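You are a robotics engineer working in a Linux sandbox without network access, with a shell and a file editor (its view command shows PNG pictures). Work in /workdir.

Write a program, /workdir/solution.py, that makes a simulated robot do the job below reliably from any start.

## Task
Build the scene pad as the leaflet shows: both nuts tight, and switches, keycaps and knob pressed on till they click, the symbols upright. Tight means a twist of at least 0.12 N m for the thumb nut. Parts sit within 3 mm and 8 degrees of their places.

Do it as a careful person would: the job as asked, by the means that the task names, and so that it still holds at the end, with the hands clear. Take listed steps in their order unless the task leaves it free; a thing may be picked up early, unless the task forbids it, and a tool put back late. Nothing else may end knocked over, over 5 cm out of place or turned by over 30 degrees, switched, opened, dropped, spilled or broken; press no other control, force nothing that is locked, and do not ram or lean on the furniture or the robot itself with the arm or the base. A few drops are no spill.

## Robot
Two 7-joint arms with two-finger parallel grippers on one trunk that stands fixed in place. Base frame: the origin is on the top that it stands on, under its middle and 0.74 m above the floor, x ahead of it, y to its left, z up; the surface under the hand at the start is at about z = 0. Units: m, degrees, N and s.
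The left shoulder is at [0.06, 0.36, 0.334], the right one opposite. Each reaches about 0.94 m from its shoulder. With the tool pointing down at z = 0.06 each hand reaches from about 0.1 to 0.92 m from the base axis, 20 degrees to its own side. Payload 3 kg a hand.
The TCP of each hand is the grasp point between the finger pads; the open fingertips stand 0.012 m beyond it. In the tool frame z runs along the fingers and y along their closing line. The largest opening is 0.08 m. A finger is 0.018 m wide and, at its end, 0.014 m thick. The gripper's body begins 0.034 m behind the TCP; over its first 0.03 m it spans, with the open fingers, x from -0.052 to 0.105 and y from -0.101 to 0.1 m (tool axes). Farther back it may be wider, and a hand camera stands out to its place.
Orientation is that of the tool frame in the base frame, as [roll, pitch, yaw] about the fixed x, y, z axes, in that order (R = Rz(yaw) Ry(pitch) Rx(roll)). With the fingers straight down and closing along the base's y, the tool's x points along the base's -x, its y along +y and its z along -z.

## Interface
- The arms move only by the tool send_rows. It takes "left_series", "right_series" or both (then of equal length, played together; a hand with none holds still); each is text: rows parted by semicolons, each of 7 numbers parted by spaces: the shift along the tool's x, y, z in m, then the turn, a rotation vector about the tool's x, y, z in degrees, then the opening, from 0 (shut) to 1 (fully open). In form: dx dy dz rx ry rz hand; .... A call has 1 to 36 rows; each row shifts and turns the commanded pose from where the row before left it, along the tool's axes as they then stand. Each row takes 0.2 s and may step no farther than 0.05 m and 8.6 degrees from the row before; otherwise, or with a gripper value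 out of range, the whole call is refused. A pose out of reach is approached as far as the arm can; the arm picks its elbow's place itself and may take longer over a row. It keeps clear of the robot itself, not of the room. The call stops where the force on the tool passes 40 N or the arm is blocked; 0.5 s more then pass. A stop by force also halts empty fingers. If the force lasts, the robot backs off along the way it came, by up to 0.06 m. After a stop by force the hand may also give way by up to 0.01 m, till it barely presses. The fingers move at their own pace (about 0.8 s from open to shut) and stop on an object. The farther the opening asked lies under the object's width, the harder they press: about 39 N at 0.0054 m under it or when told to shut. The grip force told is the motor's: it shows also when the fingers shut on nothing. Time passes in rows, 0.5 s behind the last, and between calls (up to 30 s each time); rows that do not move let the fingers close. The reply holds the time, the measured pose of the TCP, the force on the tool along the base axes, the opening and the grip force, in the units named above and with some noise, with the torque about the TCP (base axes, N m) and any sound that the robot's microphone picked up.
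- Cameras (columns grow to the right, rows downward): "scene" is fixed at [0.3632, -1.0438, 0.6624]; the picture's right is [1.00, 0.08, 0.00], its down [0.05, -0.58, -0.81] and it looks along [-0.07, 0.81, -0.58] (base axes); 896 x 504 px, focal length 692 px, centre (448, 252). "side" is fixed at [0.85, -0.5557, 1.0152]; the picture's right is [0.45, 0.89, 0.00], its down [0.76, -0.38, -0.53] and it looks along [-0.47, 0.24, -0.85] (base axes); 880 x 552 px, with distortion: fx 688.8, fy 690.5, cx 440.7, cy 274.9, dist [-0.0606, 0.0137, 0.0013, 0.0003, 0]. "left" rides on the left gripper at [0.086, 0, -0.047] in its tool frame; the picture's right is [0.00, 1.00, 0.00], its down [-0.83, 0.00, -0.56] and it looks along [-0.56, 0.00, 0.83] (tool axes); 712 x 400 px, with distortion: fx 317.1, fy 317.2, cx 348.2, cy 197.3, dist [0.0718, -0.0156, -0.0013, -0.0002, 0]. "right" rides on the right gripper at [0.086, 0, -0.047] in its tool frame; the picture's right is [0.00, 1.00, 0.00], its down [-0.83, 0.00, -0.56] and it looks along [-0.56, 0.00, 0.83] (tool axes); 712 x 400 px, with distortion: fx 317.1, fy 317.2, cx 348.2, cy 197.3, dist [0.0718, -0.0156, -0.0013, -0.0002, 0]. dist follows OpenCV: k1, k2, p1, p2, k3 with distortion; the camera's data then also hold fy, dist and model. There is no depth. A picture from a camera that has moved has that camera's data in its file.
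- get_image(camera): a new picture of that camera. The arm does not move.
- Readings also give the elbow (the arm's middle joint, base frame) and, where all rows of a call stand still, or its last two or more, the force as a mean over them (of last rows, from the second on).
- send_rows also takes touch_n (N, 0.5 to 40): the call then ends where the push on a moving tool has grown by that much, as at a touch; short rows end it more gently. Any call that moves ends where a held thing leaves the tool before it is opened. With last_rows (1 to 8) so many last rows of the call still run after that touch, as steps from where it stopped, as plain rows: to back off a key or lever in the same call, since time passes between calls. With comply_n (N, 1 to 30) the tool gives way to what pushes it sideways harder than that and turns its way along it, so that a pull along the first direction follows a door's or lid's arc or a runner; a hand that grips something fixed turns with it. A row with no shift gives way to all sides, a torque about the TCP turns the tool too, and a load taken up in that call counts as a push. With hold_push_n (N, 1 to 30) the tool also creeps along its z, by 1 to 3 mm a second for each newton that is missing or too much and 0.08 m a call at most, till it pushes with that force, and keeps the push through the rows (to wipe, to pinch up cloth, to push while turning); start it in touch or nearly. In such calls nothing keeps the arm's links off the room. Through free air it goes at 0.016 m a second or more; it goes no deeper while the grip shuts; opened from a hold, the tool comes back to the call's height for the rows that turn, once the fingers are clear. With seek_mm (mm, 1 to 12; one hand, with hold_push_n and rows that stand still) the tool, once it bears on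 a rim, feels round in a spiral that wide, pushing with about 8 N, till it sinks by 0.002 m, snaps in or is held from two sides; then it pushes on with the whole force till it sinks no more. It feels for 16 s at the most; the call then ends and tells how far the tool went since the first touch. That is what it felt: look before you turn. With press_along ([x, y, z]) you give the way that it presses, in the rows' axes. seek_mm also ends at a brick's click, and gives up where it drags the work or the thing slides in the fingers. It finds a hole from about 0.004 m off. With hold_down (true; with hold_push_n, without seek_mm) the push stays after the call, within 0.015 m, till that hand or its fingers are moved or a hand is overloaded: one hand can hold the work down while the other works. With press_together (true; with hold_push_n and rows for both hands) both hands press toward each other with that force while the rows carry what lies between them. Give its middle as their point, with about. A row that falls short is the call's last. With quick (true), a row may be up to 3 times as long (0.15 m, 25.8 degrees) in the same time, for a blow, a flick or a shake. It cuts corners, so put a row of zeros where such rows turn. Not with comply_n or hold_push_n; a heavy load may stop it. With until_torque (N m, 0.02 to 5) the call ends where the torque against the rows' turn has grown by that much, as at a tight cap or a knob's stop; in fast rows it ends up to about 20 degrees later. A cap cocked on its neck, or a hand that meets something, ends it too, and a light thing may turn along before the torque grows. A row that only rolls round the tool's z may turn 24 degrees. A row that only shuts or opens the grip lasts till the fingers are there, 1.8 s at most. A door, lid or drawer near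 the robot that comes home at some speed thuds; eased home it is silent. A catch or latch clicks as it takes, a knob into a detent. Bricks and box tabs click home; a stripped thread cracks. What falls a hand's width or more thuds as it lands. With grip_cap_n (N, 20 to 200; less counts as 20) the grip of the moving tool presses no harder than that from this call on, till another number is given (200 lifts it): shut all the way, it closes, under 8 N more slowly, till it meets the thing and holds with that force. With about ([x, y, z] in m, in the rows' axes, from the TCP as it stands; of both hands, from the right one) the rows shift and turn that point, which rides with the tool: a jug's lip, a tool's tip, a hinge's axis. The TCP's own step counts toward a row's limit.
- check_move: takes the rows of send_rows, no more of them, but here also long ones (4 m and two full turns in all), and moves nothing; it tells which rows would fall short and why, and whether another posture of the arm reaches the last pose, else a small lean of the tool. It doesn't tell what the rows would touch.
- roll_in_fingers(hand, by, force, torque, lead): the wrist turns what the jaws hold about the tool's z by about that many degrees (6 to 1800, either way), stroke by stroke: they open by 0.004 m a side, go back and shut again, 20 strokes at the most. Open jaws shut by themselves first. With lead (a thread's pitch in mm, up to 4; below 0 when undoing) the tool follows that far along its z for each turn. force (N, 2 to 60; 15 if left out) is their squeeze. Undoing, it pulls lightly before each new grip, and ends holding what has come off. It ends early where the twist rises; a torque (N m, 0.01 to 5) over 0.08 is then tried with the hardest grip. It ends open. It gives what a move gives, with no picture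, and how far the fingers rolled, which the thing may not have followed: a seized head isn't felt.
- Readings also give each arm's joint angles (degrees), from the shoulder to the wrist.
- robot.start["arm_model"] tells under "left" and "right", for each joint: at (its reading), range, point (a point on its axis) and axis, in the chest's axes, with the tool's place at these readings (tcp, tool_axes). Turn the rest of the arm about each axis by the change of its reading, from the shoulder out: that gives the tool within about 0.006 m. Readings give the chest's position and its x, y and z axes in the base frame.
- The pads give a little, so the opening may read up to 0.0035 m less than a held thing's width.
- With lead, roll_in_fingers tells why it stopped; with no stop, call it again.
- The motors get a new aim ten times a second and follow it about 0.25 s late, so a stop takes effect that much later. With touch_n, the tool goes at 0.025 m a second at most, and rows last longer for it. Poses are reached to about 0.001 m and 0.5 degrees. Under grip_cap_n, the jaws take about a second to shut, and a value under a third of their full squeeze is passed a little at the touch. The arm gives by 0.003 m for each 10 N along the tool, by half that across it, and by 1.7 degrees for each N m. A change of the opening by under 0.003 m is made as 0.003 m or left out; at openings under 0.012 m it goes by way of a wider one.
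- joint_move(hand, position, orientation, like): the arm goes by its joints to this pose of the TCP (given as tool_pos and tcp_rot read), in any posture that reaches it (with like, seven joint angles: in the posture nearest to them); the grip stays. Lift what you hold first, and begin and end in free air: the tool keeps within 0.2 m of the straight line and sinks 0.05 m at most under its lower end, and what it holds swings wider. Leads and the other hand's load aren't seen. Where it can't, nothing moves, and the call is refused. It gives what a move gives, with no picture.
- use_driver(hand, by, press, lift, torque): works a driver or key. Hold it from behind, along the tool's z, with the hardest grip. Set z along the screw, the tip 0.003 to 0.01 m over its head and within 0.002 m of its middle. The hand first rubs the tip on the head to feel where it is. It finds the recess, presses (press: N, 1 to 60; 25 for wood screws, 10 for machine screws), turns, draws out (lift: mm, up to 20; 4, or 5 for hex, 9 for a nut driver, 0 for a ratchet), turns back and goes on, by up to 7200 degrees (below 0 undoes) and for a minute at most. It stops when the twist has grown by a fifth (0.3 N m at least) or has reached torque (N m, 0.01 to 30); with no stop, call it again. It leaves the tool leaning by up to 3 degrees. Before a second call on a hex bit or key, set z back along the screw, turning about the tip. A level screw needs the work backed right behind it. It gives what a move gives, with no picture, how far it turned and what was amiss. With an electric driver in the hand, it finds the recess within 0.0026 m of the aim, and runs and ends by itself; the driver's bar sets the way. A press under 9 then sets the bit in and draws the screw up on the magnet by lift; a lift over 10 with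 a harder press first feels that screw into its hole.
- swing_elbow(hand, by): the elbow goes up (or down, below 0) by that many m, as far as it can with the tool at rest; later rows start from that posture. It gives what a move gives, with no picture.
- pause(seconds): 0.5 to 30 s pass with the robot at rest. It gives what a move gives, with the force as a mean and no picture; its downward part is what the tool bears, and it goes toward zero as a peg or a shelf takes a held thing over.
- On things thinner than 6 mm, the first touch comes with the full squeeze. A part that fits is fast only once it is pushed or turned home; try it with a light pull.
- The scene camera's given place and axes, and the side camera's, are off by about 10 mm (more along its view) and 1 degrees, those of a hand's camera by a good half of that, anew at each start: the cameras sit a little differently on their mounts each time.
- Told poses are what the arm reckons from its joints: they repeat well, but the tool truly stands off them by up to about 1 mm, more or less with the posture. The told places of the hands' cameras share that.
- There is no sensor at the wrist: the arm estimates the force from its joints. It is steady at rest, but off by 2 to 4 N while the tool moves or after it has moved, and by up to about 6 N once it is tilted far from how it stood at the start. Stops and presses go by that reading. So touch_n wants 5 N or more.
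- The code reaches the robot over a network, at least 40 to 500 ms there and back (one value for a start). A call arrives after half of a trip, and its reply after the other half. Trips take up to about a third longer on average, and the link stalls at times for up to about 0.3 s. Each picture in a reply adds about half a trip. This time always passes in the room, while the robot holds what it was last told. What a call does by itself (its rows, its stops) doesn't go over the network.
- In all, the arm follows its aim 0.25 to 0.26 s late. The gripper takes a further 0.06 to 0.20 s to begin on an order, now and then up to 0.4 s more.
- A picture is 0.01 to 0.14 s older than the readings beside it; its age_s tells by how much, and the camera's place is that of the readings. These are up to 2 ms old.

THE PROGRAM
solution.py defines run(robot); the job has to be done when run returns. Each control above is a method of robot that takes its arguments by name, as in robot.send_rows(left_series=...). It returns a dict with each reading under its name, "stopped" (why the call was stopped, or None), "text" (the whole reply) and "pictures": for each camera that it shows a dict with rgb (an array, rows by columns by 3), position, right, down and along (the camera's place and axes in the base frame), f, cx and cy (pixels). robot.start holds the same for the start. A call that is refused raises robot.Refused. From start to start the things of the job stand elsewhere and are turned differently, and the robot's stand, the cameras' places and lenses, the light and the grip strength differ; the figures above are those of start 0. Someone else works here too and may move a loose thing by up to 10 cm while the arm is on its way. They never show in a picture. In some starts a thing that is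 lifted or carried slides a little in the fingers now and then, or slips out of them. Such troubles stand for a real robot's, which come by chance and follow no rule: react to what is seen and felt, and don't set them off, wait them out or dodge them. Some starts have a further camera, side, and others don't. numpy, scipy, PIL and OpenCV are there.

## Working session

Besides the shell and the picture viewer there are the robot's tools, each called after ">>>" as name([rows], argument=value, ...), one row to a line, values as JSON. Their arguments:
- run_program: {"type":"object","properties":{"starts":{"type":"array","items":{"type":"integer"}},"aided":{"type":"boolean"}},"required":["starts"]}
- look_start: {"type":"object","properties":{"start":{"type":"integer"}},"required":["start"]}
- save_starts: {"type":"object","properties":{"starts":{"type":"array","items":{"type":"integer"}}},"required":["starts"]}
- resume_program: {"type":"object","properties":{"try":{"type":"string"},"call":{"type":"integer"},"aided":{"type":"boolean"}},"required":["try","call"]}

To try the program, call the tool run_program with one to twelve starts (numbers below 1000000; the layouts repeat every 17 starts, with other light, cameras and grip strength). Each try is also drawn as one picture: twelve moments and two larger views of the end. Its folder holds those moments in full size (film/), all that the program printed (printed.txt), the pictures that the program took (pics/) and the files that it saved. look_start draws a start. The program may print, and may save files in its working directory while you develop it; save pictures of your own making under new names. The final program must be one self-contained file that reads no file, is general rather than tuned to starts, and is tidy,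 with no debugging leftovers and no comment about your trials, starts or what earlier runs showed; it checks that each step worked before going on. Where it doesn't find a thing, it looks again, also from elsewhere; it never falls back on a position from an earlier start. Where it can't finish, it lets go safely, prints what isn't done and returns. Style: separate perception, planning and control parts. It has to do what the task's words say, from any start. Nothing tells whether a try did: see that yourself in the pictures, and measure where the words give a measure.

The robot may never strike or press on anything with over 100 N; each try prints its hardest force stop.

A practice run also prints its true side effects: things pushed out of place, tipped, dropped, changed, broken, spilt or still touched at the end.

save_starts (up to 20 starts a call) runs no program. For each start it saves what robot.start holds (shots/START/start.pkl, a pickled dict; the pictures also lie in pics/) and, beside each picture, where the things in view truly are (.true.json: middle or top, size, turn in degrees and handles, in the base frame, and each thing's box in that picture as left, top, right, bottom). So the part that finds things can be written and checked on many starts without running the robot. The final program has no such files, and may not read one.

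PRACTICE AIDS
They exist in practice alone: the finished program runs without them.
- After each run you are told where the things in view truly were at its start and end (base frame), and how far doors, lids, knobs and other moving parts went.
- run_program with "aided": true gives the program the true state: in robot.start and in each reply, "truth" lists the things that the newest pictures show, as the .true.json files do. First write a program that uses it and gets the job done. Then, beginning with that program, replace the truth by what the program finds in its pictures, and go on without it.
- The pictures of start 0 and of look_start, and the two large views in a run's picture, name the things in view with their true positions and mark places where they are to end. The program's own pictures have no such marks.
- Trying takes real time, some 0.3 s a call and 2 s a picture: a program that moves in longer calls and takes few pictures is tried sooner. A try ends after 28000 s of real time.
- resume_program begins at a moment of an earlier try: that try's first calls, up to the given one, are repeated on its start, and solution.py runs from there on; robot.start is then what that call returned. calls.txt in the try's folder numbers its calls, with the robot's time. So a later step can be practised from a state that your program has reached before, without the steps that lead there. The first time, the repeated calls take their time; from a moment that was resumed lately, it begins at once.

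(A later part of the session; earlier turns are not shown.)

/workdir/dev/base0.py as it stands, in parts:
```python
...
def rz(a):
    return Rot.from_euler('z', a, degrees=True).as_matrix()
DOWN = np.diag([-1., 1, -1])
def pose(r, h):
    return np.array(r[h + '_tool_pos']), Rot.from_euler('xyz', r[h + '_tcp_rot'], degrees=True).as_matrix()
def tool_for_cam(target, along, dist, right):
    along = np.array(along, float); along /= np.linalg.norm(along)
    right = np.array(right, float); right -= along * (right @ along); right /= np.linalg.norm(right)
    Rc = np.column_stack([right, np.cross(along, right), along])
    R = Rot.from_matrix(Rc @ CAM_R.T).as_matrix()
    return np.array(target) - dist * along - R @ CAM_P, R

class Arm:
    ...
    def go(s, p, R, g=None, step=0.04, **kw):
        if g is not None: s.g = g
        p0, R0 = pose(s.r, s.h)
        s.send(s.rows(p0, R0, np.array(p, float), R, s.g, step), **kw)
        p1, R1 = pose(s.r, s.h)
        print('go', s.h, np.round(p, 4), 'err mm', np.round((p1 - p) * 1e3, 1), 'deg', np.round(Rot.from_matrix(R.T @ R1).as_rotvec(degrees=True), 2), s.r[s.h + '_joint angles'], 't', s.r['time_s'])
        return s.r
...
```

>>> run_program(starts=[4], aided=true)

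```text
start 4: the program crashed; ended at 12 s after 8 calls; force stops 0; side effects: none; picture: runs/003_start4/film.png
truly, at the start (base frame, m): scene pad board middle [0.292, 0.008, 0.022], turned -99.0 degrees; switch plate middle [0.382, -0.007, 0.015], turned -99.0 degrees; thumb nut middle [0.193, -0.426, 0.006], turned -6.0 degrees; thumb nut middle [0.431, -0.505, 0.006], turned 161.0 degrees; key switch middle [0.347, -0.313, 0.008], turned 127.0 degrees; key switch middle [0.32, -0.452, 0.008], turned 169.0 degrees; key switch middle [0.366, -0.275, 0.008], turned -6.0 degrees; key switch middle [0.292, -0.412, 0.008], turned 111.0 degrees; key switch middle [0.427, -0.449, 0.008], turned -61.0 degrees; key switch middle [0.122, -0.575, 0.008], turned -152.0 degrees; record keycap middle [0.239, -0.386, 0.005], turned -61.0 degrees; play keycap middle [0.377, -0.475, 0.005], turned -75.0 degrees; pause keycap middle [0.395, -0.167, 0.005], turned -96.0 degrees; stop keycap middle [0.369, -0.382, 0.005], turned -124.0 degrees; plus keycap middle [0.157, -0.202, 0.005], turned -101.0 degrees; minus keycap middle [0.293, -0.53, 0.005], turned 35.0 degrees
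truly, at the end (base frame, m): scene pad board middle [0.292, 0.008, 0.022], turned -99.0 degrees; switch plate middle [0.382, -0.007, 0.015], turned -99.0 degrees; thumb nut middle [0.193, -0.426, 0.006], turned -6.0 degrees; thumb nut middle [0.431, -0.505, 0.006], turned 161.0 degrees; key switch middle [0.347, -0.313, 0.008], turned 127.0 degrees; key switch middle [0.32, -0.452, 0.008], turned 169.0 degrees; key switch middle [0.366, -0.275, 0.008], turned -6.0 degrees; key switch middle [0.292, -0.412, 0.008], turned 111.0 degrees; key switch middle [0.427, -0.449, 0.008], turned -61.0 degrees; key switch middle [0.122, -0.575, 0.008], turned -152.0 degrees; record keycap middle [0.239, -0.386, 0.005], turned -61.0 degrees; play keycap middle [0.377, -0.475, 0.005], turned -75.0 degrees; pause keycap middle [0.395, -0.167, 0.005], turned -96.0 degrees; stop keycap middle [0.369, -0.382, 0.005], turned -124.0 degrees; plus keycap middle [0.157, -0.202, 0.005], turned -101.0 degrees; minus keycap middle [0.293, -0.53, 0.005], turned 35.0 degrees
go left [0.35 0.35 0.36] err mm [ 0.6 -0.7  0.1] deg [-0.   0.  -0.1] [19.4, -51.5, -14.5, 156.6, -11.7, 74.3, 13.6] t 4.0
go right [ 0.33 -0.2   0.2 ] err mm [-1.2 -0.4  0.5] deg [0.3 0.  0.1] [-1.1, -35.3, 38.4, 168.3, 30.1, 44.9, 9.6] t 6.6
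go right [ 0.33 -0.2   0.2 ] err mm [ 0.2  0.1 -1. ] deg [-0.  0. -0.] [-1.2, -34.6, 38.3, 168.3, 30.2, 44.4, 9.2] t 7.5
go right [ 0.33 -0.1   0.2 ] err mm [-0.3  0.2  1.2] deg [ 0.2 -0.  -0. ] [-1.7, -24.7, 49.7, 157.9, 28.0, 42.4, 23.7] t 8.9
go right [ 0.33 -0.35  0.2 ] err mm [ 0.2  0.  -2.2] deg [-0.5 -0.1 -0.1] [-36.4, -53.0, 50.2, 173.8, 47.5, 57.3, -31.1] t 11.3
{'name': 'scene pad board', 'centre': [0.292, 0.008, 0.022], 'size': [0.16, 0.058, 0.026], 'yaw': -99.0, 'tilt': 0, 'foot_top_z': [0.009, 0.035]}
{'name': 'switch plate', 'centre': [0.382, -0.007, 0.015], 'size': [0.16, 0.058, 0.005], 'yaw': -99.0, 'tilt': 0, 'foot_top_z': [0.012, 0.017]}
{'name': 'thumb nut', 'centre': [0.431, -0.505, 0.006], 'size': [0.018, 0.018, 0.011], 'yaw': 161.0, 'tilt': 0, 'foot_top_z': [0.0, 0.011]}
{'name': 'key switch', 'centre': [0.122, -0.575, 0.008], 'size': [0.016, 0.016, 0.015], 'yaw': -152.0, 'tilt': 0, 'foot_top_z': [0.0, 0.015]}
{'name': 'record keycap', 'centre': [0.239, -0.386, 0.005], 'size': [0.018, 0.018, 0.01], 'yaw': -61.0, 'tilt': 0, 'foot_top_z': [0.0, 0.01]}
{'name': 'play keycap', 'centre': [0.377, -0.475, 0.005], 'size': [0.018, 0.018, 0.01], 'yaw': -75.0, 'tilt': 0, 'foot_top_z': [0.0, 0.01]}
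{'name': 'pause keycap', 'centre': [0.395, -0.167, 0.005], 'size': [0.018, 0.018, 0.01], 'yaw': -96.0, 'tilt': 0, 'foot_top_z': [0.0, 0.01]}
{'name': 'stop keycap', 'centre': [0.369, -0.382, 0.005], 'size': [0.018, 0.018, 0.01], 'yaw': -124.0, 'tilt': 0, 'foot_top_z': [0.0, 0.01]}
{'name': 'plus keycap', 'centre': [0.157, -0.202, 0.005], 'size': [0.018, 0.018, 0.01], 'yaw': -101.0, 'tilt': 0, 'foot_top_z': [0.0, 0.01]}
{'name': 'minus keycap', 'centre': [0.293, -0.53, 0.005], 'size': [0.018, 0.018, 0.01], 'yaw': 35.0, 'tilt': 0, 'foot_top_z': [0.0, 0.01]}
Traceback (most recent call last):
  File "solution.py", line 69, in run
    c = np.array(T[name]['centre'])
                 ~^^^^^^
KeyError: 'scene pad base'
```

```bash
cd /workdir; ls runs/003_start4/pics; python3 -c "
from PIL import Image
import glob
fs=sorted(glob.glob('runs/003_start4/pics/0*_right.png'))
W=Image.new('RGB',(712*2,400*2))
for j,f in enumerate(fs[:4]):
    W.paste(Image.open(f),((j%2)*712,(j//2)*400))
W.save('tmp/b.png')
"; cat runs/003_start4/pics/*right.json
```

```text
000_left.json
000_left.png
000_right.json
000_right.png
000_scene.json
000_scene.png
000_side.json
000_side.png
005_right.json
005_right.png
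007_right.json
007_right.png
009_right.json
009_right.png
{"position": [0.2733, -0.5475, 0.3695], "right": [-0.0017, 1.0, -0.0022], "down": [0.8262, 0.0026, 0.5635], "along": [0.5635, -0.0008, -0.8262], "f": 317.1, "cx": 348.2, "cy": 197.3, "fy": 317.2, "dist": [0.0718, -0.0156, -0.0013, -0.0002, 0], "model": "radial", "age_s": 0.039}{"position": [0.2451, -0.1994, 0.2467], "right": [-0.0015, 1.0, -0.0017], "down": [0.8263, 0.0021, 0.5632], "along": [0.5632, -0.0006, -0.8263], "f": 317.1, "cx": 348.2, "cy": 197.3, "fy": 317.2, "dist": [0.0718, -0.0156, -0.0013, -0.0002, 0], "model": "radial", "age_s": 0.036}{"position": [0.2444, -0.0993, 0.2489], "right": [-0.0019, 1.0, -0.0026], "down": [0.8263, 0.003, 0.5632], "along": [0.5632, -0.0011, -0.8263], "f": 317.1, "cx": 348.2, "cy": 197.3, "fy": 317.2, "dist": [0.0718, -0.0156, -0.0013, -0.0002, 0], "model": "radial", "age_s": 0.034}{"position": [0.245, -0.3497, 0.2448], "right": [-0.0022, 1.0, 0.0081], "down": [0.8257, -0.0027, 0.5642], "along": [0.5642, 0.0079, -0.8256], "f": 317.1, "cx": 348.2, "cy": 197.3, "fy": 317.2, "dist": [0.0718, -0.0156, -0.0013, -0.0002, 0], "model": "radial", "age_s": 0.03}
```

View /workdir/tmp/b.png

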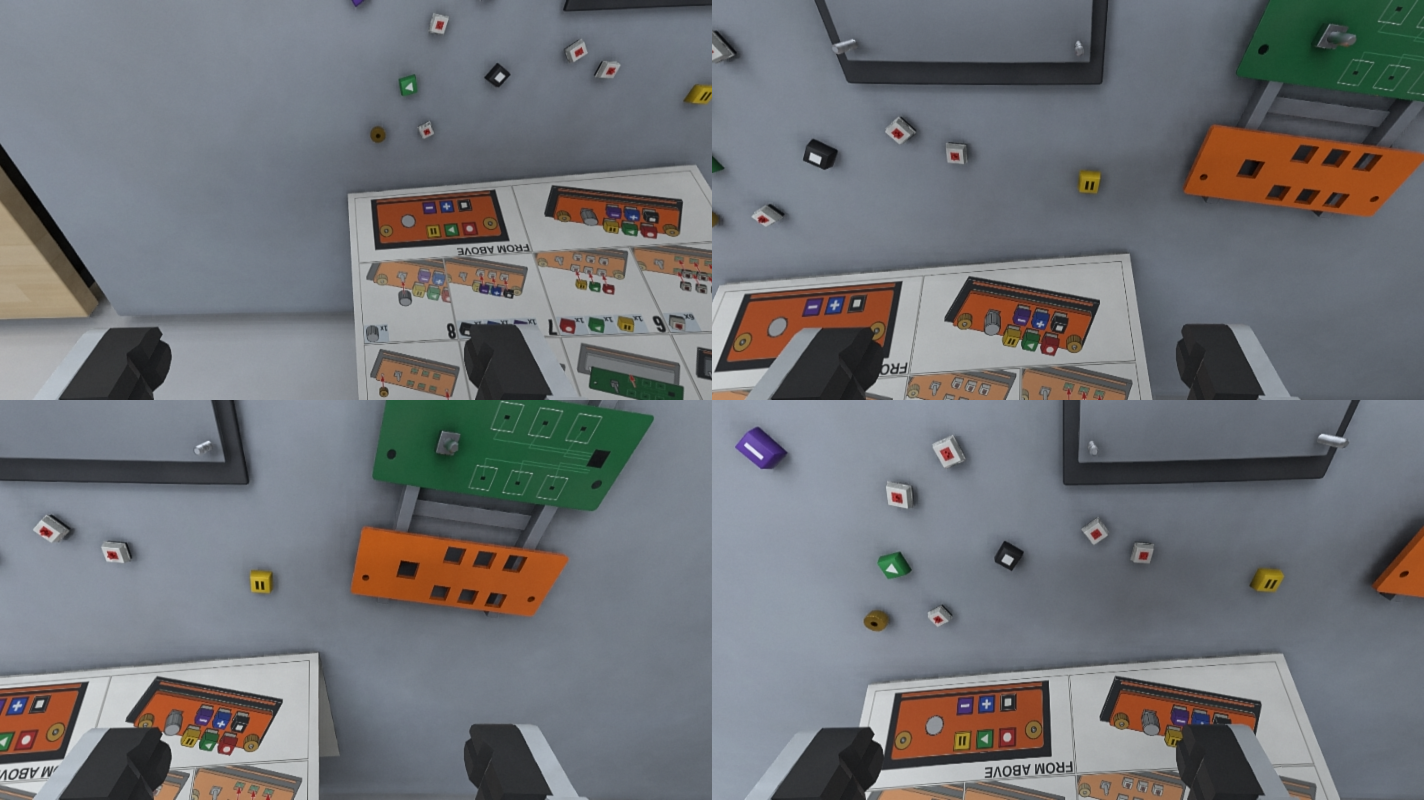

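```bash
cd /workdir; cat dev/base0.py > solution.py; cat >> solution.py <<'EOF'

def run(robot):
    A = Arm(robot, 'left')
    A.go([0.33, -0.05, 0.33], DOWN)
    log = []
    def shot(tag):
        r = robot.get_image(camera='left')
        log.append(dict(tag=tag, pic=r['pictures']['left'], truth=r['truth'], pose=pose(A.r, 'left'), joints=A.r['left_joint angles']))
        return r
    def view(tag, c, yaw, el, d):
        a = rz(yaw) @ np.array([np.sin(np.radians(el)), 0, -np.cos(np.radians(el))])
        p, R = tool_for_cam(c, a, d, rz(yaw)[:, 1])
        A.go(p, R); shot(tag)
    T = {'board': [0.292, 0.008, 0.015], 'plate': [0.382, -0.007, 0.015], 'base': [0.269, -0.261, 0.015]}
    for name in T:
        c = np.array(T[name])
        for yaw, el, d in [(0, 0, 0.14), (0, 15, 0.14), (0, 34, 0.16), (-45, 34, 0.16), (-90, 34, 0.16),(-135, 34, 0.16), (-90, 34, 0.2), (0, 34, 0.2), (45, 34, 0.16), (0, 34, 0.25)]:
            view(name, c, yaw, el, d)
    view('base', c, 0, 55, 0.18)
    view('base', c, -30, 55, 0.18)
    T = {'switch': [0.366, -0.275, 0.008], 'pause': [0.395, -0.167, 0.005], 'nut': [0.193, -0.426, 0.006]}
    for name in ['switch', 'pause']:
        c = np.array(T[name])
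        for yaw, el, d in [(0, 34, 0.14), (-45, 34, 0.14),(-90, 34, 0.14), (-90, 5, 0.12), (-90, 50, 0.16)]:
            view(name, c, yaw, el, d)
    pickle.dump(log, open('log.pkl', 'wb'))
EOF
```

```text
(no output)
```

>>> run_program(starts=[4], aided=true)

```text
start 4: the program ran to its end; ended at 87 s after 85 calls; force stops 0; side effects: none; picture: runs/004_start4/film.png
truly, at the start (base frame, m): scene pad board middle [0.292, 0.008, 0.022], turned -99.0 degrees; switch plate middle [0.382, -0.007, 0.015], turned -99.0 degrees; thumb nut middle [0.193, -0.426, 0.006], turned -6.0 degrees; thumb nut middle [0.431, -0.505, 0.006], turned 161.0 degrees; key switch middle [0.347, -0.313, 0.008], turned 127.0 degrees; key switch middle [0.32, -0.452, 0.008], turned 169.0 degrees; key switch middle [0.366, -0.275, 0.008], turned -6.0 degrees; key switch middle [0.292, -0.412, 0.008], turned 111.0 degrees; key switch middle [0.427, -0.449, 0.008], turned -61.0 degrees; key switch middle [0.122, -0.575, 0.008], turned -152.0 degrees; record keycap middle [0.239, -0.386, 0.005], turned -61.0 degrees; play keycap middle [0.377, -0.475, 0.005], turned -75.0 degrees; pause keycap middle [0.395, -0.167, 0.005], turned -96.0 degrees; stop keycap middle [0.369, -0.382, 0.005], turned -124.0 degrees; plus keycap middle [0.157, -0.202, 0.005], turned -101.0 degrees; minus keycap middle [0.293, -0.53, 0.005], turned 35.0 degrees
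truly, at the end (base frame, m): scene pad board middle [0.292, 0.008, 0.022], turned -99.0 degrees; switch plate middle [0.382, -0.007, 0.015], turned -99.0 degrees; thumb nut middle [0.193, -0.426, 0.006], turned -6.0 degrees; thumb nut middle [0.431, -0.505, 0.006], turned 161.0 degrees; key switch middle [0.347, -0.313, 0.008], turned 127.0 degrees; key switch middle [0.32, -0.452, 0.008], turned 169.0 degrees; key switch middle [0.366, -0.275, 0.008], turned -6.0 degrees; key switch middle [0.292, -0.412, 0.008], turned 111.0 degrees; key switch middle [0.427, -0.449, 0.008], turned -61.0 degrees; key switch middle [0.122, -0.575, 0.008], turned -152.0 degrees; record keycap middle [0.239, -0.386, 0.005], turned -61.0 degrees; play keycap middle [0.377, -0.475, 0.005], turned -75.0 degrees; pause keycap middle [0.453, -0.239, 0.005], turned -88.0 degrees; stop keycap middle [0.369, -0.382, 0.005], turned -124.0 degrees; plus keycap middle [0.157, -0.202, 0.005], turned -101.0 degrees; minus keycap middle [0.293, -0.53, 0.005], turned 35.0 degrees
.1] deg [-0.4  -0.17  0.3 ] [56.2, 36.9, 16.7, 103.1, -15.4, 42.3, 35.9] t 50.2
go left [ 0.269  -0.2574  0.1004] err mm [ 0.  -0.1  0.4] deg [ 0.3  -0.17 -0.2 ] [48.2, 38.7, 25.2, 103.0, -22.4, 43.4, -4.8] t 52.2
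go left [ 0.2716 -0.2584  0.1004] err mm [-0.4  0.3 -0.7] deg [0.1  0.13 0.1 ] [41.7, 41.5, 32.8, 101.8, -30.3, 45.9, -45.5] t 54.2
go left [ 0.269  -0.235   0.1336] err mm [-0.8  0.2  0.2] deg [ 0.   -0.17 -0.5 ] [45.2, 32.0, 27.2, 108.7, -20.4, 44.0, -5.7] t 56.3
go left [ 0.243  -0.261   0.1336] err mm [-0.1 -0.1 -0.6] deg [-0.1  -0.07 -0.1 ] [49.0, 34.8, 27.0, 104.2, -20.9, 46.2, 86.7] t 59.9
go left [ 0.2664 -0.2636  0.1004] err mm [-1.2 -0.1  3.6] deg [-0.11 -0.18  4.6 ] [60.7, 36.4, 12.1, 102.4, -10.5, 42.3, 118.7] t 62.0
go left [ 0.2151 -0.261   0.175 ] err mm [ 48.9  -2.1 -70.6] deg [  0.06  -0.16 -40.2 ] [60.7, 36.3, 12.1, 102.6, -10.6, 42.3, 118.7] t 63.0
go left [ 0.2186 -0.261   0.1049] err mm [42.2 -1.8 -0.3] deg [ -6.72  18.31 -36.23] [60.2, 36.2, 13.4, 102.8, -14.3, 42.7, 118.3] t 64.0
go left [ 0.2254 -0.2358  0.1049] err mm [ 19.5 -15.2   0.2] deg [ -6.8    9.07 -35.64] [65.1, 32.3, 9.6, 110.2, -25.9, 35.6, 100.3] t 65.8
go left [ 0.3736 -0.275   0.0768] err mm [-0.1  0.7 -0. ] deg [ 0.2   0.13 -0.2 ] [50.8, 47.9, 15.7, 87.1, -15.4, 47.1, 72.2] t 67.6
go left [ 0.3714 -0.2804  0.0768] err mm [-0.5 -0.1  0.3] deg [-0.3  -0.07  0.6 ] [45.8, 50.4, 23.0, 85.0, -23.6, 49.6, 31.3] t 69.6
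go left [ 0.366  -0.2826  0.0768] err mm [-0.5 -0.4 -0. ] deg [ 0.    0.03 -0.3 ] [41.0, 52.6, 30.1, 84.6, -30.7, 51.4, -8.9] t 71.7
go left [ 0.366  -0.3167  0.0446] err mm [-0.1 10.9  9.2] deg [ 0.14 -8.67 -0.08] [60.5, 79.0, 22.8, 30.7, -29.4, 92.3, -16.7] t 73.4
go left [ 0.366  -0.248   0.0891] err mm [-0.4 -0.7  1. ] deg [-0.1   0.03  0.  ] [36.0, 41.6, 27.0, 106.7, -22.3, 23.1, -15.5] t 75.6
go left [ 0.4026 -0.167   0.0738] err mm [ 0.1  0.5 -0.3] deg [-0.1   0.03 -0.2 ] [53.0, 35.3, 4.1, 109.0, -3.8, 35.9, 59.6] t 78.8
go left [ 0.4004 -0.1724  0.0738] err mm [ 0.7  0.7 -0.4] deg [0.2  0.03 0.2 ] [44.8, 36.6, 12.9, 108.0, -12.4, 36.9, 20.0] t 80.8
go left [ 0.395  -0.1746  0.0738] err mm [-0.6 -0.5  0.4] deg [-0.    0.03  0.2 ] [37.6, 38.0, 21.3, 107.7, -21.2, 38.4, -18.6] t 82.9
go left [ 0.395  -0.2087  0.0416] err mm [1.3 0.  0.5] deg [ 0.34  0.03 -0.44] [54.0, 60.3, 14.0, 66.7, -24.4, 82.6, -16.1] t 84.5
go left [ 0.395  -0.14    0.0861] err mm [-0.3  0.6 -0.7] deg [-0.42  0.03  0.29] [24.8, 32.5, 28.0, 124.5, -17.4, 14.5, -26.5] t 86.5
```

```bash
cd /workdir; ls runs/004_start4; cat > dev/mont.py <<'EOF'
import sys, glob
from PIL import Image, ImageDraw
def mont(files, out, cols=2, scale=1.0, crop=None):
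    ims=[Image.open(f).convert('RGB') for f in files]
    if crop: ims=[i.crop(crop) for i in ims]
    ims=[i.resize((int(i.width*scale),int(i.height*scale)),Image.LANCZOS) for i in ims]
    w=max(i.width for i in ims); h=max(i.height for i in ims)
    W=Image.new('RGB',(w*cols,h*((len(ims)+cols-1)//cols)))
    for j,(im,f) in enumerate(zip(ims,files)):
        ImageDraw.Draw(im).text((3,3),f.split('/')[-1],fill=(255,255,0))
        W.paste(im,((j%cols)*w,(j//cols)*h))
    W.save(out)
EOF
cd dev; python3 -c "
from mont import *
fs=sorted(glob.glob('../runs/004_start4/pics/*_left.png'))[1:]
print(len(fs))
mont([fs[i] for i in (0,2,4,10,12,14)],'../tmp/a.png')
mont([fs[i] for i in (20,22,24,25,30,31)],'../tmp/b.png')
mont([fs[i] for i in (32,33,35,36,37,40)],'../tmp/c.png',3,3,(260,130,440,270))
"
```

```text
calls.txt
film
film.png
log.pkl
pics
printed.txt
solution.py
42
```

View /workdir/tmp/a.png

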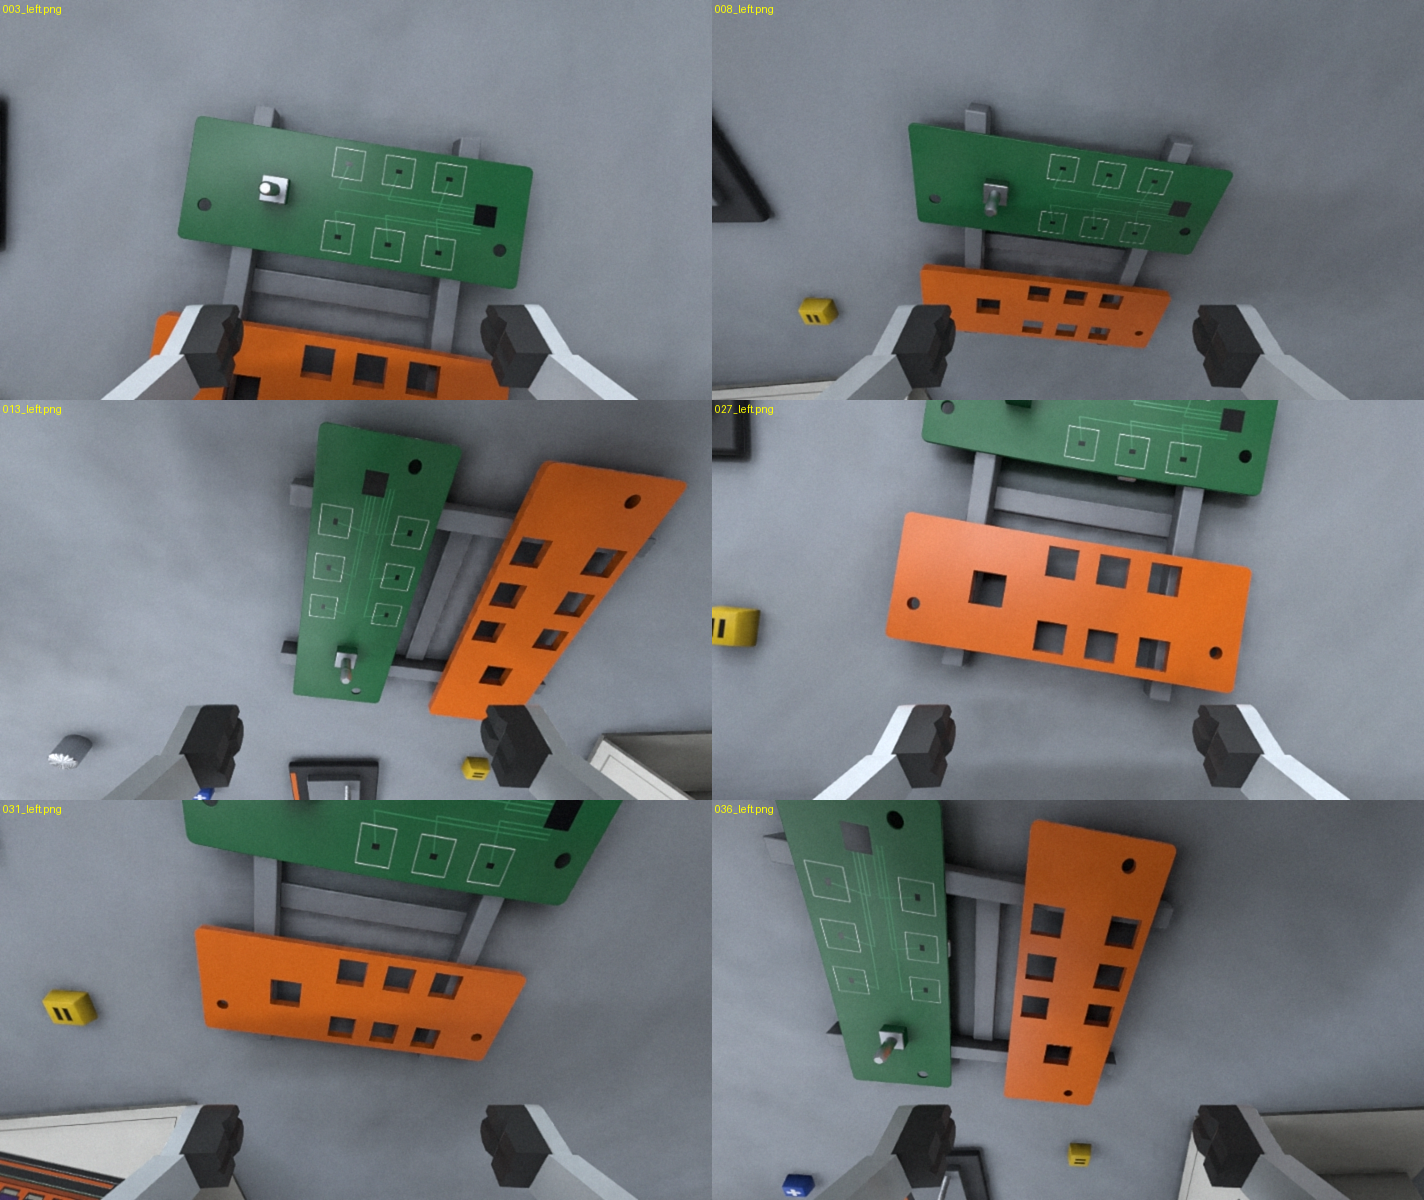

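View /workdir/tmp/b.png

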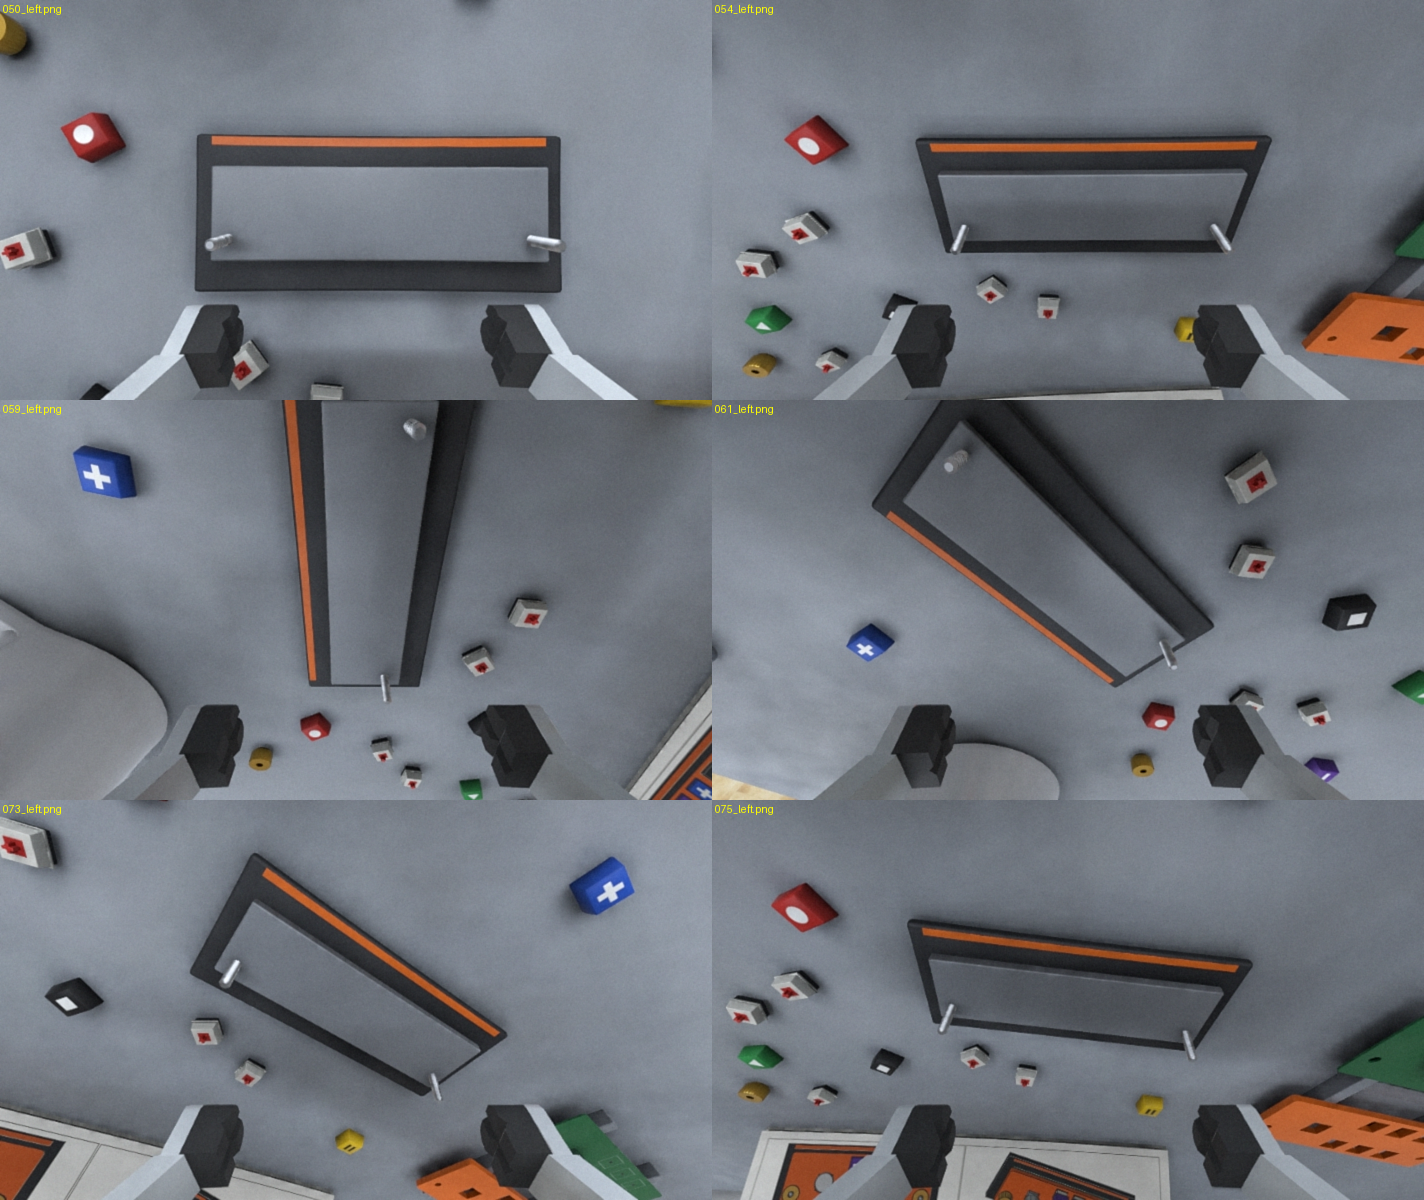

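View /workdir/tmp/c.png

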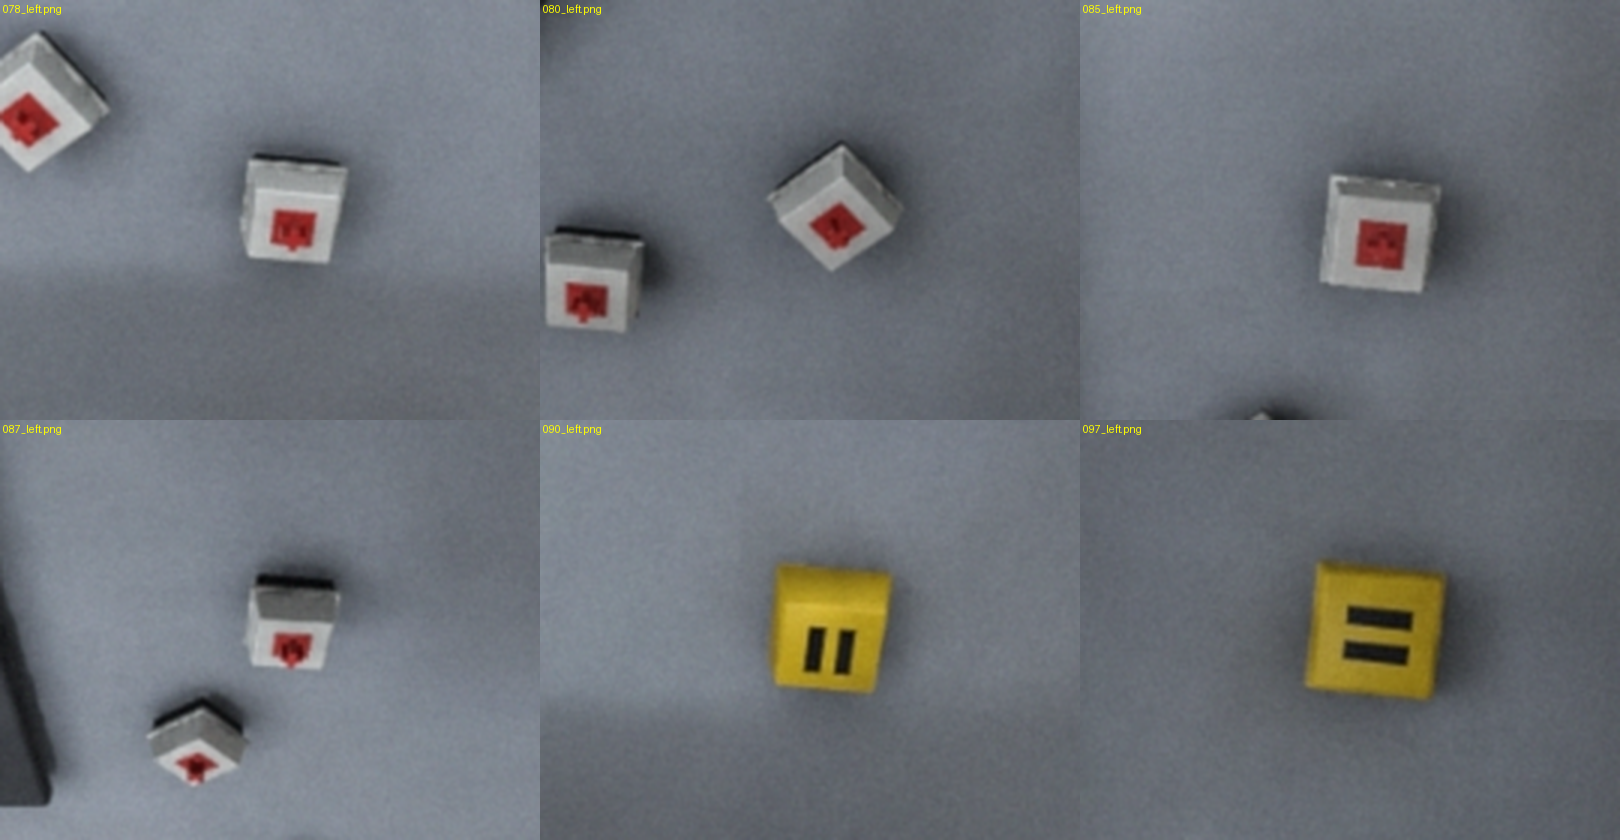

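```bash
cd /workdir/dev; cat > geo.py <<'EOF'
import numpy as np, cv2, pickle
from scipy.spatial.transform import Rotation as Rot
from scipy.optimize import least_squares
from scipy.ndimage import map_coordinates, gaussian_filter1d
def T_of(p, R):
    T = np.eye(4); T[:3, :3] = R; T[:3, 3] = p; return T
def T6(v):
    return T_of(v[:3], Rot.from_rotvec(v[3:6]).as_matrix())
def Txy(x, y, z, yaw):
    return T6(np.array([x, y, z, 0, 0, np.radians(yaw)]))
def app(T, P): return P @ T[:3, :3].T + T[:3, 3]
inv = np.linalg.inv
def told(pic):
    return T_of(pic['position'], Rot.from_matrix(np.column_stack([pic['right'], pic['down'], pic['along']])).as_matrix())
def proj(pic, Pc):
    x, y = Pc[..., 0] / Pc[..., 2], Pc[..., 1] / Pc[..., 2]
    k1, k2, p1, p2, k3 = pic.get('dist', np.zeros(5))
    r2 = x * x + y * y
    g = 1 + r2 * (k1 + r2 * (k2 + r2 * k3))
    return np.stack([pic['f'] * (x * g + 2 * p1 * x * y + p2 * (r2 + 2 * x * x)) + pic['cx'], pic.get('fy', pic['f']) * (y * g + p1 * (r2 + 2 * y * y) + 2 * p2 * x * y) + pic['cy']], -1)
def rectify(pic, Tco, x0, x1, y0, y1, z, res):
    X, Y = np.meshgrid(np.arange(x0, x1 + res / 2, res), np.arange(y1, y0 - res / 2, -res))
    uv = proj(pic, app(Tco, np.stack([X, Y, X * 0 + z], -1))).astype(np.float32)
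    return cv2.remap(pic['rgb'], uv[..., 0], uv[..., 1], cv2.INTER_CUBIC)
def grid(img, x0, y1, res, step=0.01):
    img = img.copy()
    for x in np.arange(np.ceil(x0 / step) * step, x0 + img.shape[1] * res, step):
        u = int(round((x - x0) / res)); img[::3, min(u, img.shape[1] - 1)] = (0, 255, 255); cv2.putText(img, '%d' % round(x * 1e3), (u + 2, 12), 0, 0.4, (255, 255, 0))
    for y in np.arange(np.floor(y1 / step) * step, y1 - img.shape[0] * res, -step):
        v = int(round((y1 - y) / res)); img[min(v, img.shape[0] - 1), ::3] = (0, 255, 255); cv2.putText(img, '%d' % round(y * 1e3), (2, v + 12), 0, 0.4, (255, 255, 0))
    return img
def save(name, img): cv2.imwrite(name, img[..., ::-1])
EOF
python3 -c "
from geo import *
log=pickle.load(open('../runs/004_start4/log.pkl','rb'))
pic=log[10]['pic']
rgb=pic['rgb'].astype(float)
m=((rgb[...,0]-rgb[...,2])>70)&(rgb[...,0]-rgb[...,1]>50)
c=max(cv2.findContours(m.astype(np.uint8),0,1)[0],key=cv2.contourArea)
K=np.array([[pic['f'],0,pic['cx']],[0,pic['fy'],pic['cy']],[0,0,1]])
n=cv2.undistortPoints(c.astype(np.float32),K,pic['dist'])[:,0]
T=told(pic); d=np.c_[n,np.ones(len(n))]@T[:3,:3].T
P=T[:3,3]+d*((0.017-T[2,3])/d[:,2:])
print(cv2.minAreaRect((P[:,:2]*1e3).astype(np.float32)))
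r=cv2.minAreaRect((P[:,:2]*1e3).astype(np.float32))
img=rectify(pic,inv(T)@Txy(r[0][0]/1e3,r[0][1]/1e3,0,-99),-0.09,0.09,-0.035,0.035,0.017,0.000125)
save('../tmp/a.png',grid(img,-0.09,0.035,0.000125))
"
```

```text
((384.8044738769531, -2.6605911254882812), (150.2874755859375, 54.725921630859375), 81.05229949951172)
```

View /workdir/tmp/a.png

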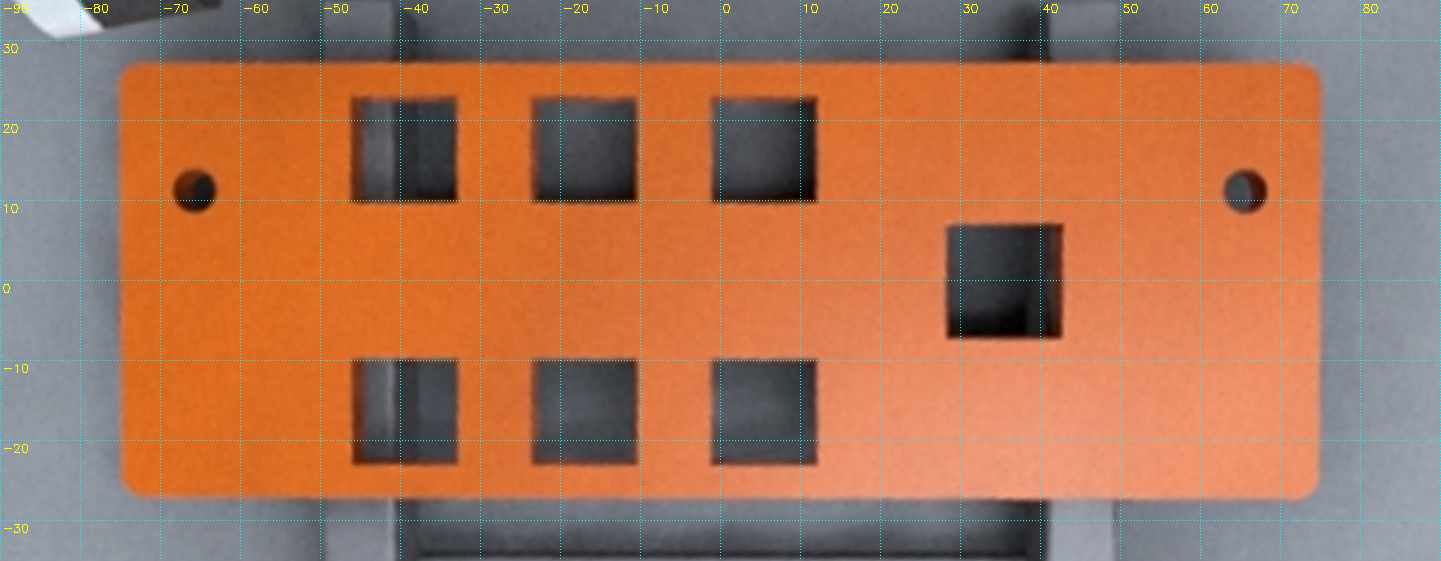

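```bash
cd /workdir/dev; cat >> geo.py <<'EOF'

def find_edges(pic, img, Tco, P, Q, reach, signed=True):
    """P points, Q = outward unit dirs crossed with tangent given as (tangent, outward)."""
    Tn, Out = Q
    uv = proj(pic, app(Tco, P))
    t = proj(pic, app(Tco, P + 1e-4 * Tn)) - uv
    n = np.stack([t[:, 1], -t[:, 0]], 1); n /= np.linalg.norm(n, axis=1, keepdims=True) + 1e-12
    o = proj(pic, app(Tco, P + 1e-4 * Out)) - uv
    n *= np.sign((n * o).sum(1))[:, None]
    s = np.arange(-reach - 2, reach + 2.01, 0.25)
    S = uv[:, None] + s[None, :, None] * n[:, None]
    prof = map_coordinates(img, [S[..., 1], S[..., 0]], order=1, mode='nearest')
    g = -gaussian_filter1d(prof, 2.5, axis=1, order=1) * 4
    if not signed: g = np.abs(g)
    g = g[:, 7:-7]; s = s[7:-7]
    k = np.argmax(g[:, 1:-1], 1) + 1; i = np.arange(len(k))
    a, b, c = g[i, k - 1], g[i, k], g[i, k + 1]
    off = s[k] + 0.25 * 0.5 * (a - c) / np.minimum(a - 2 * b + c, -1e-9)
    h, w = img.shape
    ok = (b >= a) & (b >= c) & (uv[:, 0] > 4) & (uv[:, 0] < w - 5) & (uv[:, 1] > 4) & (uv[:, 1] < h - 5) & (app(Tco, P)[:, 2] > 0.02)
    return uv + off[:, None] * n, n, b * ok
def rect(cx, cy, w, h, n, m, inset=0.001):
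    P, T, O = [], [], []
    for o, k in (((1, 0), m), ((-1, 0), m), ((0, 1), n), ((0, -1), n)):
        o = np.array([*o, 0.]); t = np.array([-o[1], o[0], 0])
        L = (h if o[0] else w) / 2 - inset
        for s in np.linspace(-L, L, k):
            P.append(np.array([cx, cy, 0]) + o * (w if o[0] else h) / 2 + s * t); T.append(t); O.append(o)
    return np.array(P), np.array(T), np.array(O)
def circ(cx, cy, r, n):
    a = np.arange(n) * 2 * np.pi / n
    O = np.c_[np.cos(a), np.sin(a), 0 * a]
    return np.array([cx, cy, 0]) + r * O, np.c_[-O[:, 1], O[:, 0], 0 * a], O
def flip(e): return e[0], e[1], -e[2]
def cat(es): return tuple(np.concatenate([e[i] for e in es]) for i in range(3))
EOF
cat > cal1.py <<'EOF'
from geo import *
log=pickle.load(open('../runs/004_start4/log.pkl','rb'))
G0=np.array([-42,-18,6,17.5,14.2,38,15.4,70,12,5.8,58,5.0,160])*1e-3
def plate(g):
    es=[rect(0,0,g[12],g[10],40,14,0.004)]
    for x in g[:3]:
        for y in (g[3],-g[3]): es.append(flip(rect(x,y,g[4],g[4],5,5,0.002)))
    es.append(flip(rect(g[5],0,g[6],g[6],5,5,0.002)))
    for x in (g[7],-g[7]): es.append(flip(circ(x,g[8],g[9]/2,12)))
    return cat(es)
views=[l['pic'] for l in log[:20]]
def feat(p):
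    r=p['rgb'].astype(float); return r[...,0]-r[...,2]
F=[feat(p) for p in views]
def unpack(x): return T6(x[:6]), Txy(x[6],x[7],0.017,np.degrees(x[8]))
x=np.r_[np.zeros(6),0.382,-0.007,np.radians(-99)]
x[:3]=[0.003,-0.003,-0.009]
def meas(p,f,Tco,g,reach,top_only=True):
    P,T,O=plate(g)
    c=inv(Tco)[:3,3]
    away=((c-P)*O).sum(1)<0
    e,n,w=find_edges(p,f,Tco,P,(T,O),reach)
    ok=away&(w>8)
    return ok,e[ok],n[ok]
# rough start from the outline of one view
p=views[10]
from scipy.optimize import minimize
D=np.eye(4); 
T=told(p); 
D=inv(T)@T_of(T[:3,3]+[0.382-0.3848,-0.007+0.00266,0.009],T[:3,:3])
x[:3]=D[:3,3]; print(x)
for it,reach in enumerate([10,8,5,3,2,2]):
    D,O=unpack(x)
    M=[meas(p,f,inv(told(p)@D)@O,G0,reach) for p,f in zip(views,F)]
    P=plate(G0)[0]
    def res(x):
        D,O=unpack(x)
        return np.concatenate([((proj(p,app(inv(told(p)@D)@O,P[ok]))-e)*n).sum(1) for p,(ok,e,n) in zip(views,M)])
    r=least_squares(res,x,loss='cauchy',f_scale=reach/4,x_scale=1e-3); x=r.x
    print(np.round(x[:3]*1e3,2),np.round(np.degrees(x[3:6]),3),np.round(x[6:8]*1e3,2),np.degrees(x[8]),np.median(np.abs(r.fun)),len(r.fun))
D,O=unpack(x)
# free poses and geometry
idx=[i for i,m in enumerate(M) if m[0].sum()>100]
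y=np.r_[G0[:11],np.zeros(6*len(idx))]
for it in range(2):
    g=np.r_[y[:11],G0[11:]]
    M2=[meas(views[i],F[i],inv(told(views[i])@D)@O@T6(y[11+6*k:17+6*k]),g,2) for k,i in enumerate(idx)]
    def res(y):
        P=plate(np.r_[y[:11],G0[11:]])[0]
        return np.concatenate([((proj(views[i],app(inv(told(views[i])@D)@O@T6(y[11+6*k:17+6*k]),P[ok]))-e)*n).sum(1) for k,(i,(ok,e,n)) in enumerate(zip(idx,M2))])
    r=least_squares(res,y,loss='cauchy',f_scale=0.3,x_scale=1e-3,max_nfev=20); y=r.x
    print(np.round(y[:11]*1e3,2),np.median(np.abs(r.fun)))
for k,i in enumerate(idx): print(i,np.round(y[11+6*k:14+6*k]*1e3,2),np.round(np.degrees(y[14+6*k:17+6*k]),2),M2[k][0].sum(),log[i]['joints'])
pickle.dump((D,O),open('cal4.pkl','wb'))
EOF
time python3 cal1.py
```

```text
[-0.00432382 -0.00281764 -0.00900228  0.          0.          0.
  0.382      -0.007      -1.72787596]
[-5.09 -0.28 -9.02] [0.654 0.267 0.102] [383.1   -6.61] -99.1382398132635 0.1726214120379588 2717
[-5.13 -0.25 -9.03] [0.659 0.279 0.097] [383.11  -6.61] -99.12441290666827 0.1669976173168845 2734
[-5.13 -0.25 -9.02] [0.662 0.28  0.095] [383.11  -6.61] -99.12059031730112 0.1661279596084 2725
[-5.13 -0.25 -9.02] [0.662 0.28  0.092] [383.11  -6.6 ] -99.11625165582244 0.16625356806526978 2721
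[-5.13 -0.25 -9.02] [0.662 0.279 0.089] [383.11  -6.6 ] -99.11162976687973 0.16513220184492322 2718
[-5.13 -0.25 -9.02] [0.662 0.279 0.089] [383.11  -6.6 ] -99.11162262857302 0.1651856330663781 2718
[-42.01 -17.97   6.04  17.52  14.09  38.04  15.19  70.    11.97   5.47
  58.09] 0.07442924104934961
[-42.01 -17.97   6.04  17.51  14.08  38.03  15.17  69.98  11.96   5.45
  58.09] 0.07341853496072072
2 [-0.08 -0.1  -0.27] [-0.15 -0.1  -0.11] 133 [56.8, 6.8, 0.2, 152.6, 0.0, 20.6, 57.2]
3 [-0.06  0.03  0.03] [-0.15 -0.06  0.  ] 149 [50.8, 6.7, 5.6, 152.8, -1.5, 20.6, 12.5]
4 [-0.45 -0.24  0.24] [-0.05  0.07  0.09] 122 [44.8, 7.0, 10.8, 152.6, -3.8, 20.8, -31.0]
5 [-0.17 -0.04 -0.05] [ 0.11 -0.06  0.  ] 104 [38.7, 7.2, 16.3, 152.4, -5.5, 20.7, -74.9]
6 [-0.13 -0.16  0.22] [-0.08 -0.03  0.02] 136 [39.6, -1.7, 15.2, 156.2, 0.3, 25.6, -35.5]
7 [ 0.13  0.32 -0.03] [-0.18 -0.18 -0.15] 148 [39.7, -0.6, 20.0, 154.7, 1.0, 26.1, 59.0]
8 [-0.03  0.17 -0.18] [-0.15 -0.1  -0.03] 146 [40.7, 7.4, 15.2, 152.3, -5.4, 20.3, 105.9]
9 [ 0.01  0.15 -0.11] [-0.27 -0.17 -0.18] 150 [48.6, -9.9, 15.3, 156.3, 5.1, 33.6, 59.2]
10 [ 0.05 -0.14 -0.22] [-0.05 -0.13 -0.04] 175 [33.3, 33.9, 5.5, 111.4, 19.6, 64.1, 25.7]
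11 [-0.15 -0.04 -0.03] [ 0.14 -0.05 -0.03] 139 [38.8, 24.9, 4.3, 124.5, 15.6, 45.9, 30.5]
12 [-0.15  0.18 -0.11] [ 0.1  -0.08 -0.05] 150 [49.9, 14.5, -0.8, 140.2, 1.2, 25.1, 48.1]
13 [-0.07  0.02 -0.29] [-0.01 -0.06 -0.04] 150 [41.9, 14.6, 6.4, 140.1, -3.7, 26.0, 6.2]
14 [-0.02 -0.07  0.15] [-0.03 -0.02 -0.01] 160 [34.0, 14.9, 13.4, 140.2, -9.1, 25.5, -34.7]
15 [ 0.03 -0.11 -0.11] [ 0.24 -0.04 -0.08] 150 [27.8, 15.7, 19.1, 139.5, -11.3, 26.0, -78.6]
16 [-0.19  0.05  0.41] [-0.08  0.02 -0.06] 176 [31.4, 7.8, 14.8, 143.6, -4.3, 28.8, -40.1]
17 [-0.   -0.01 -0.21] [-0.03 -0.08 -0.06] 150 [41.9, 8.0, 8.8, 143.0, -2.3, 29.3, 52.9]
18 [ 0.01  0.08 -0.08] [ 0.09 -0.15 -0.13] 136 [46.6, 15.0, 2.4, 139.4, -0.8, 26.0, 94.4]
19 [ 0.    0.09 -0.24] [-0.14 -0.11 -0.04] 150 [44.6, -0.7, 9.3, 146.2, 0.3, 34.1, 53.3]
real	0m11.120s
user	0m14.169s
sys	0m0.161s
```

```bash
cd /workdir/dev; python3 -c "
from geo import *
log=pickle.load(open('../runs/004_start4/log.pkl','rb'))
D,O=pickle.load(open('cal4.pkl','rb'))
res=0.000125
ims=[]
for i,T,z in [(0,Txy(0.293,0.0085,0,-99.1),0.0136),(20,Txy(0.269,-0.258,0,-90),0.004),(20,Txy(0.269,-0.258,0,-90),0.012)]:
    p=log[i]['pic']
    img=rectify(p,inv(told(p)@D)@T,-0.1,0.1,-0.045,0.045,z,res)
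    ims.append(grid(img,-0.1,0.045,res))
save('../tmp/a.png',np.vstack(ims[:2]))
"
```

```text
(no output)
```

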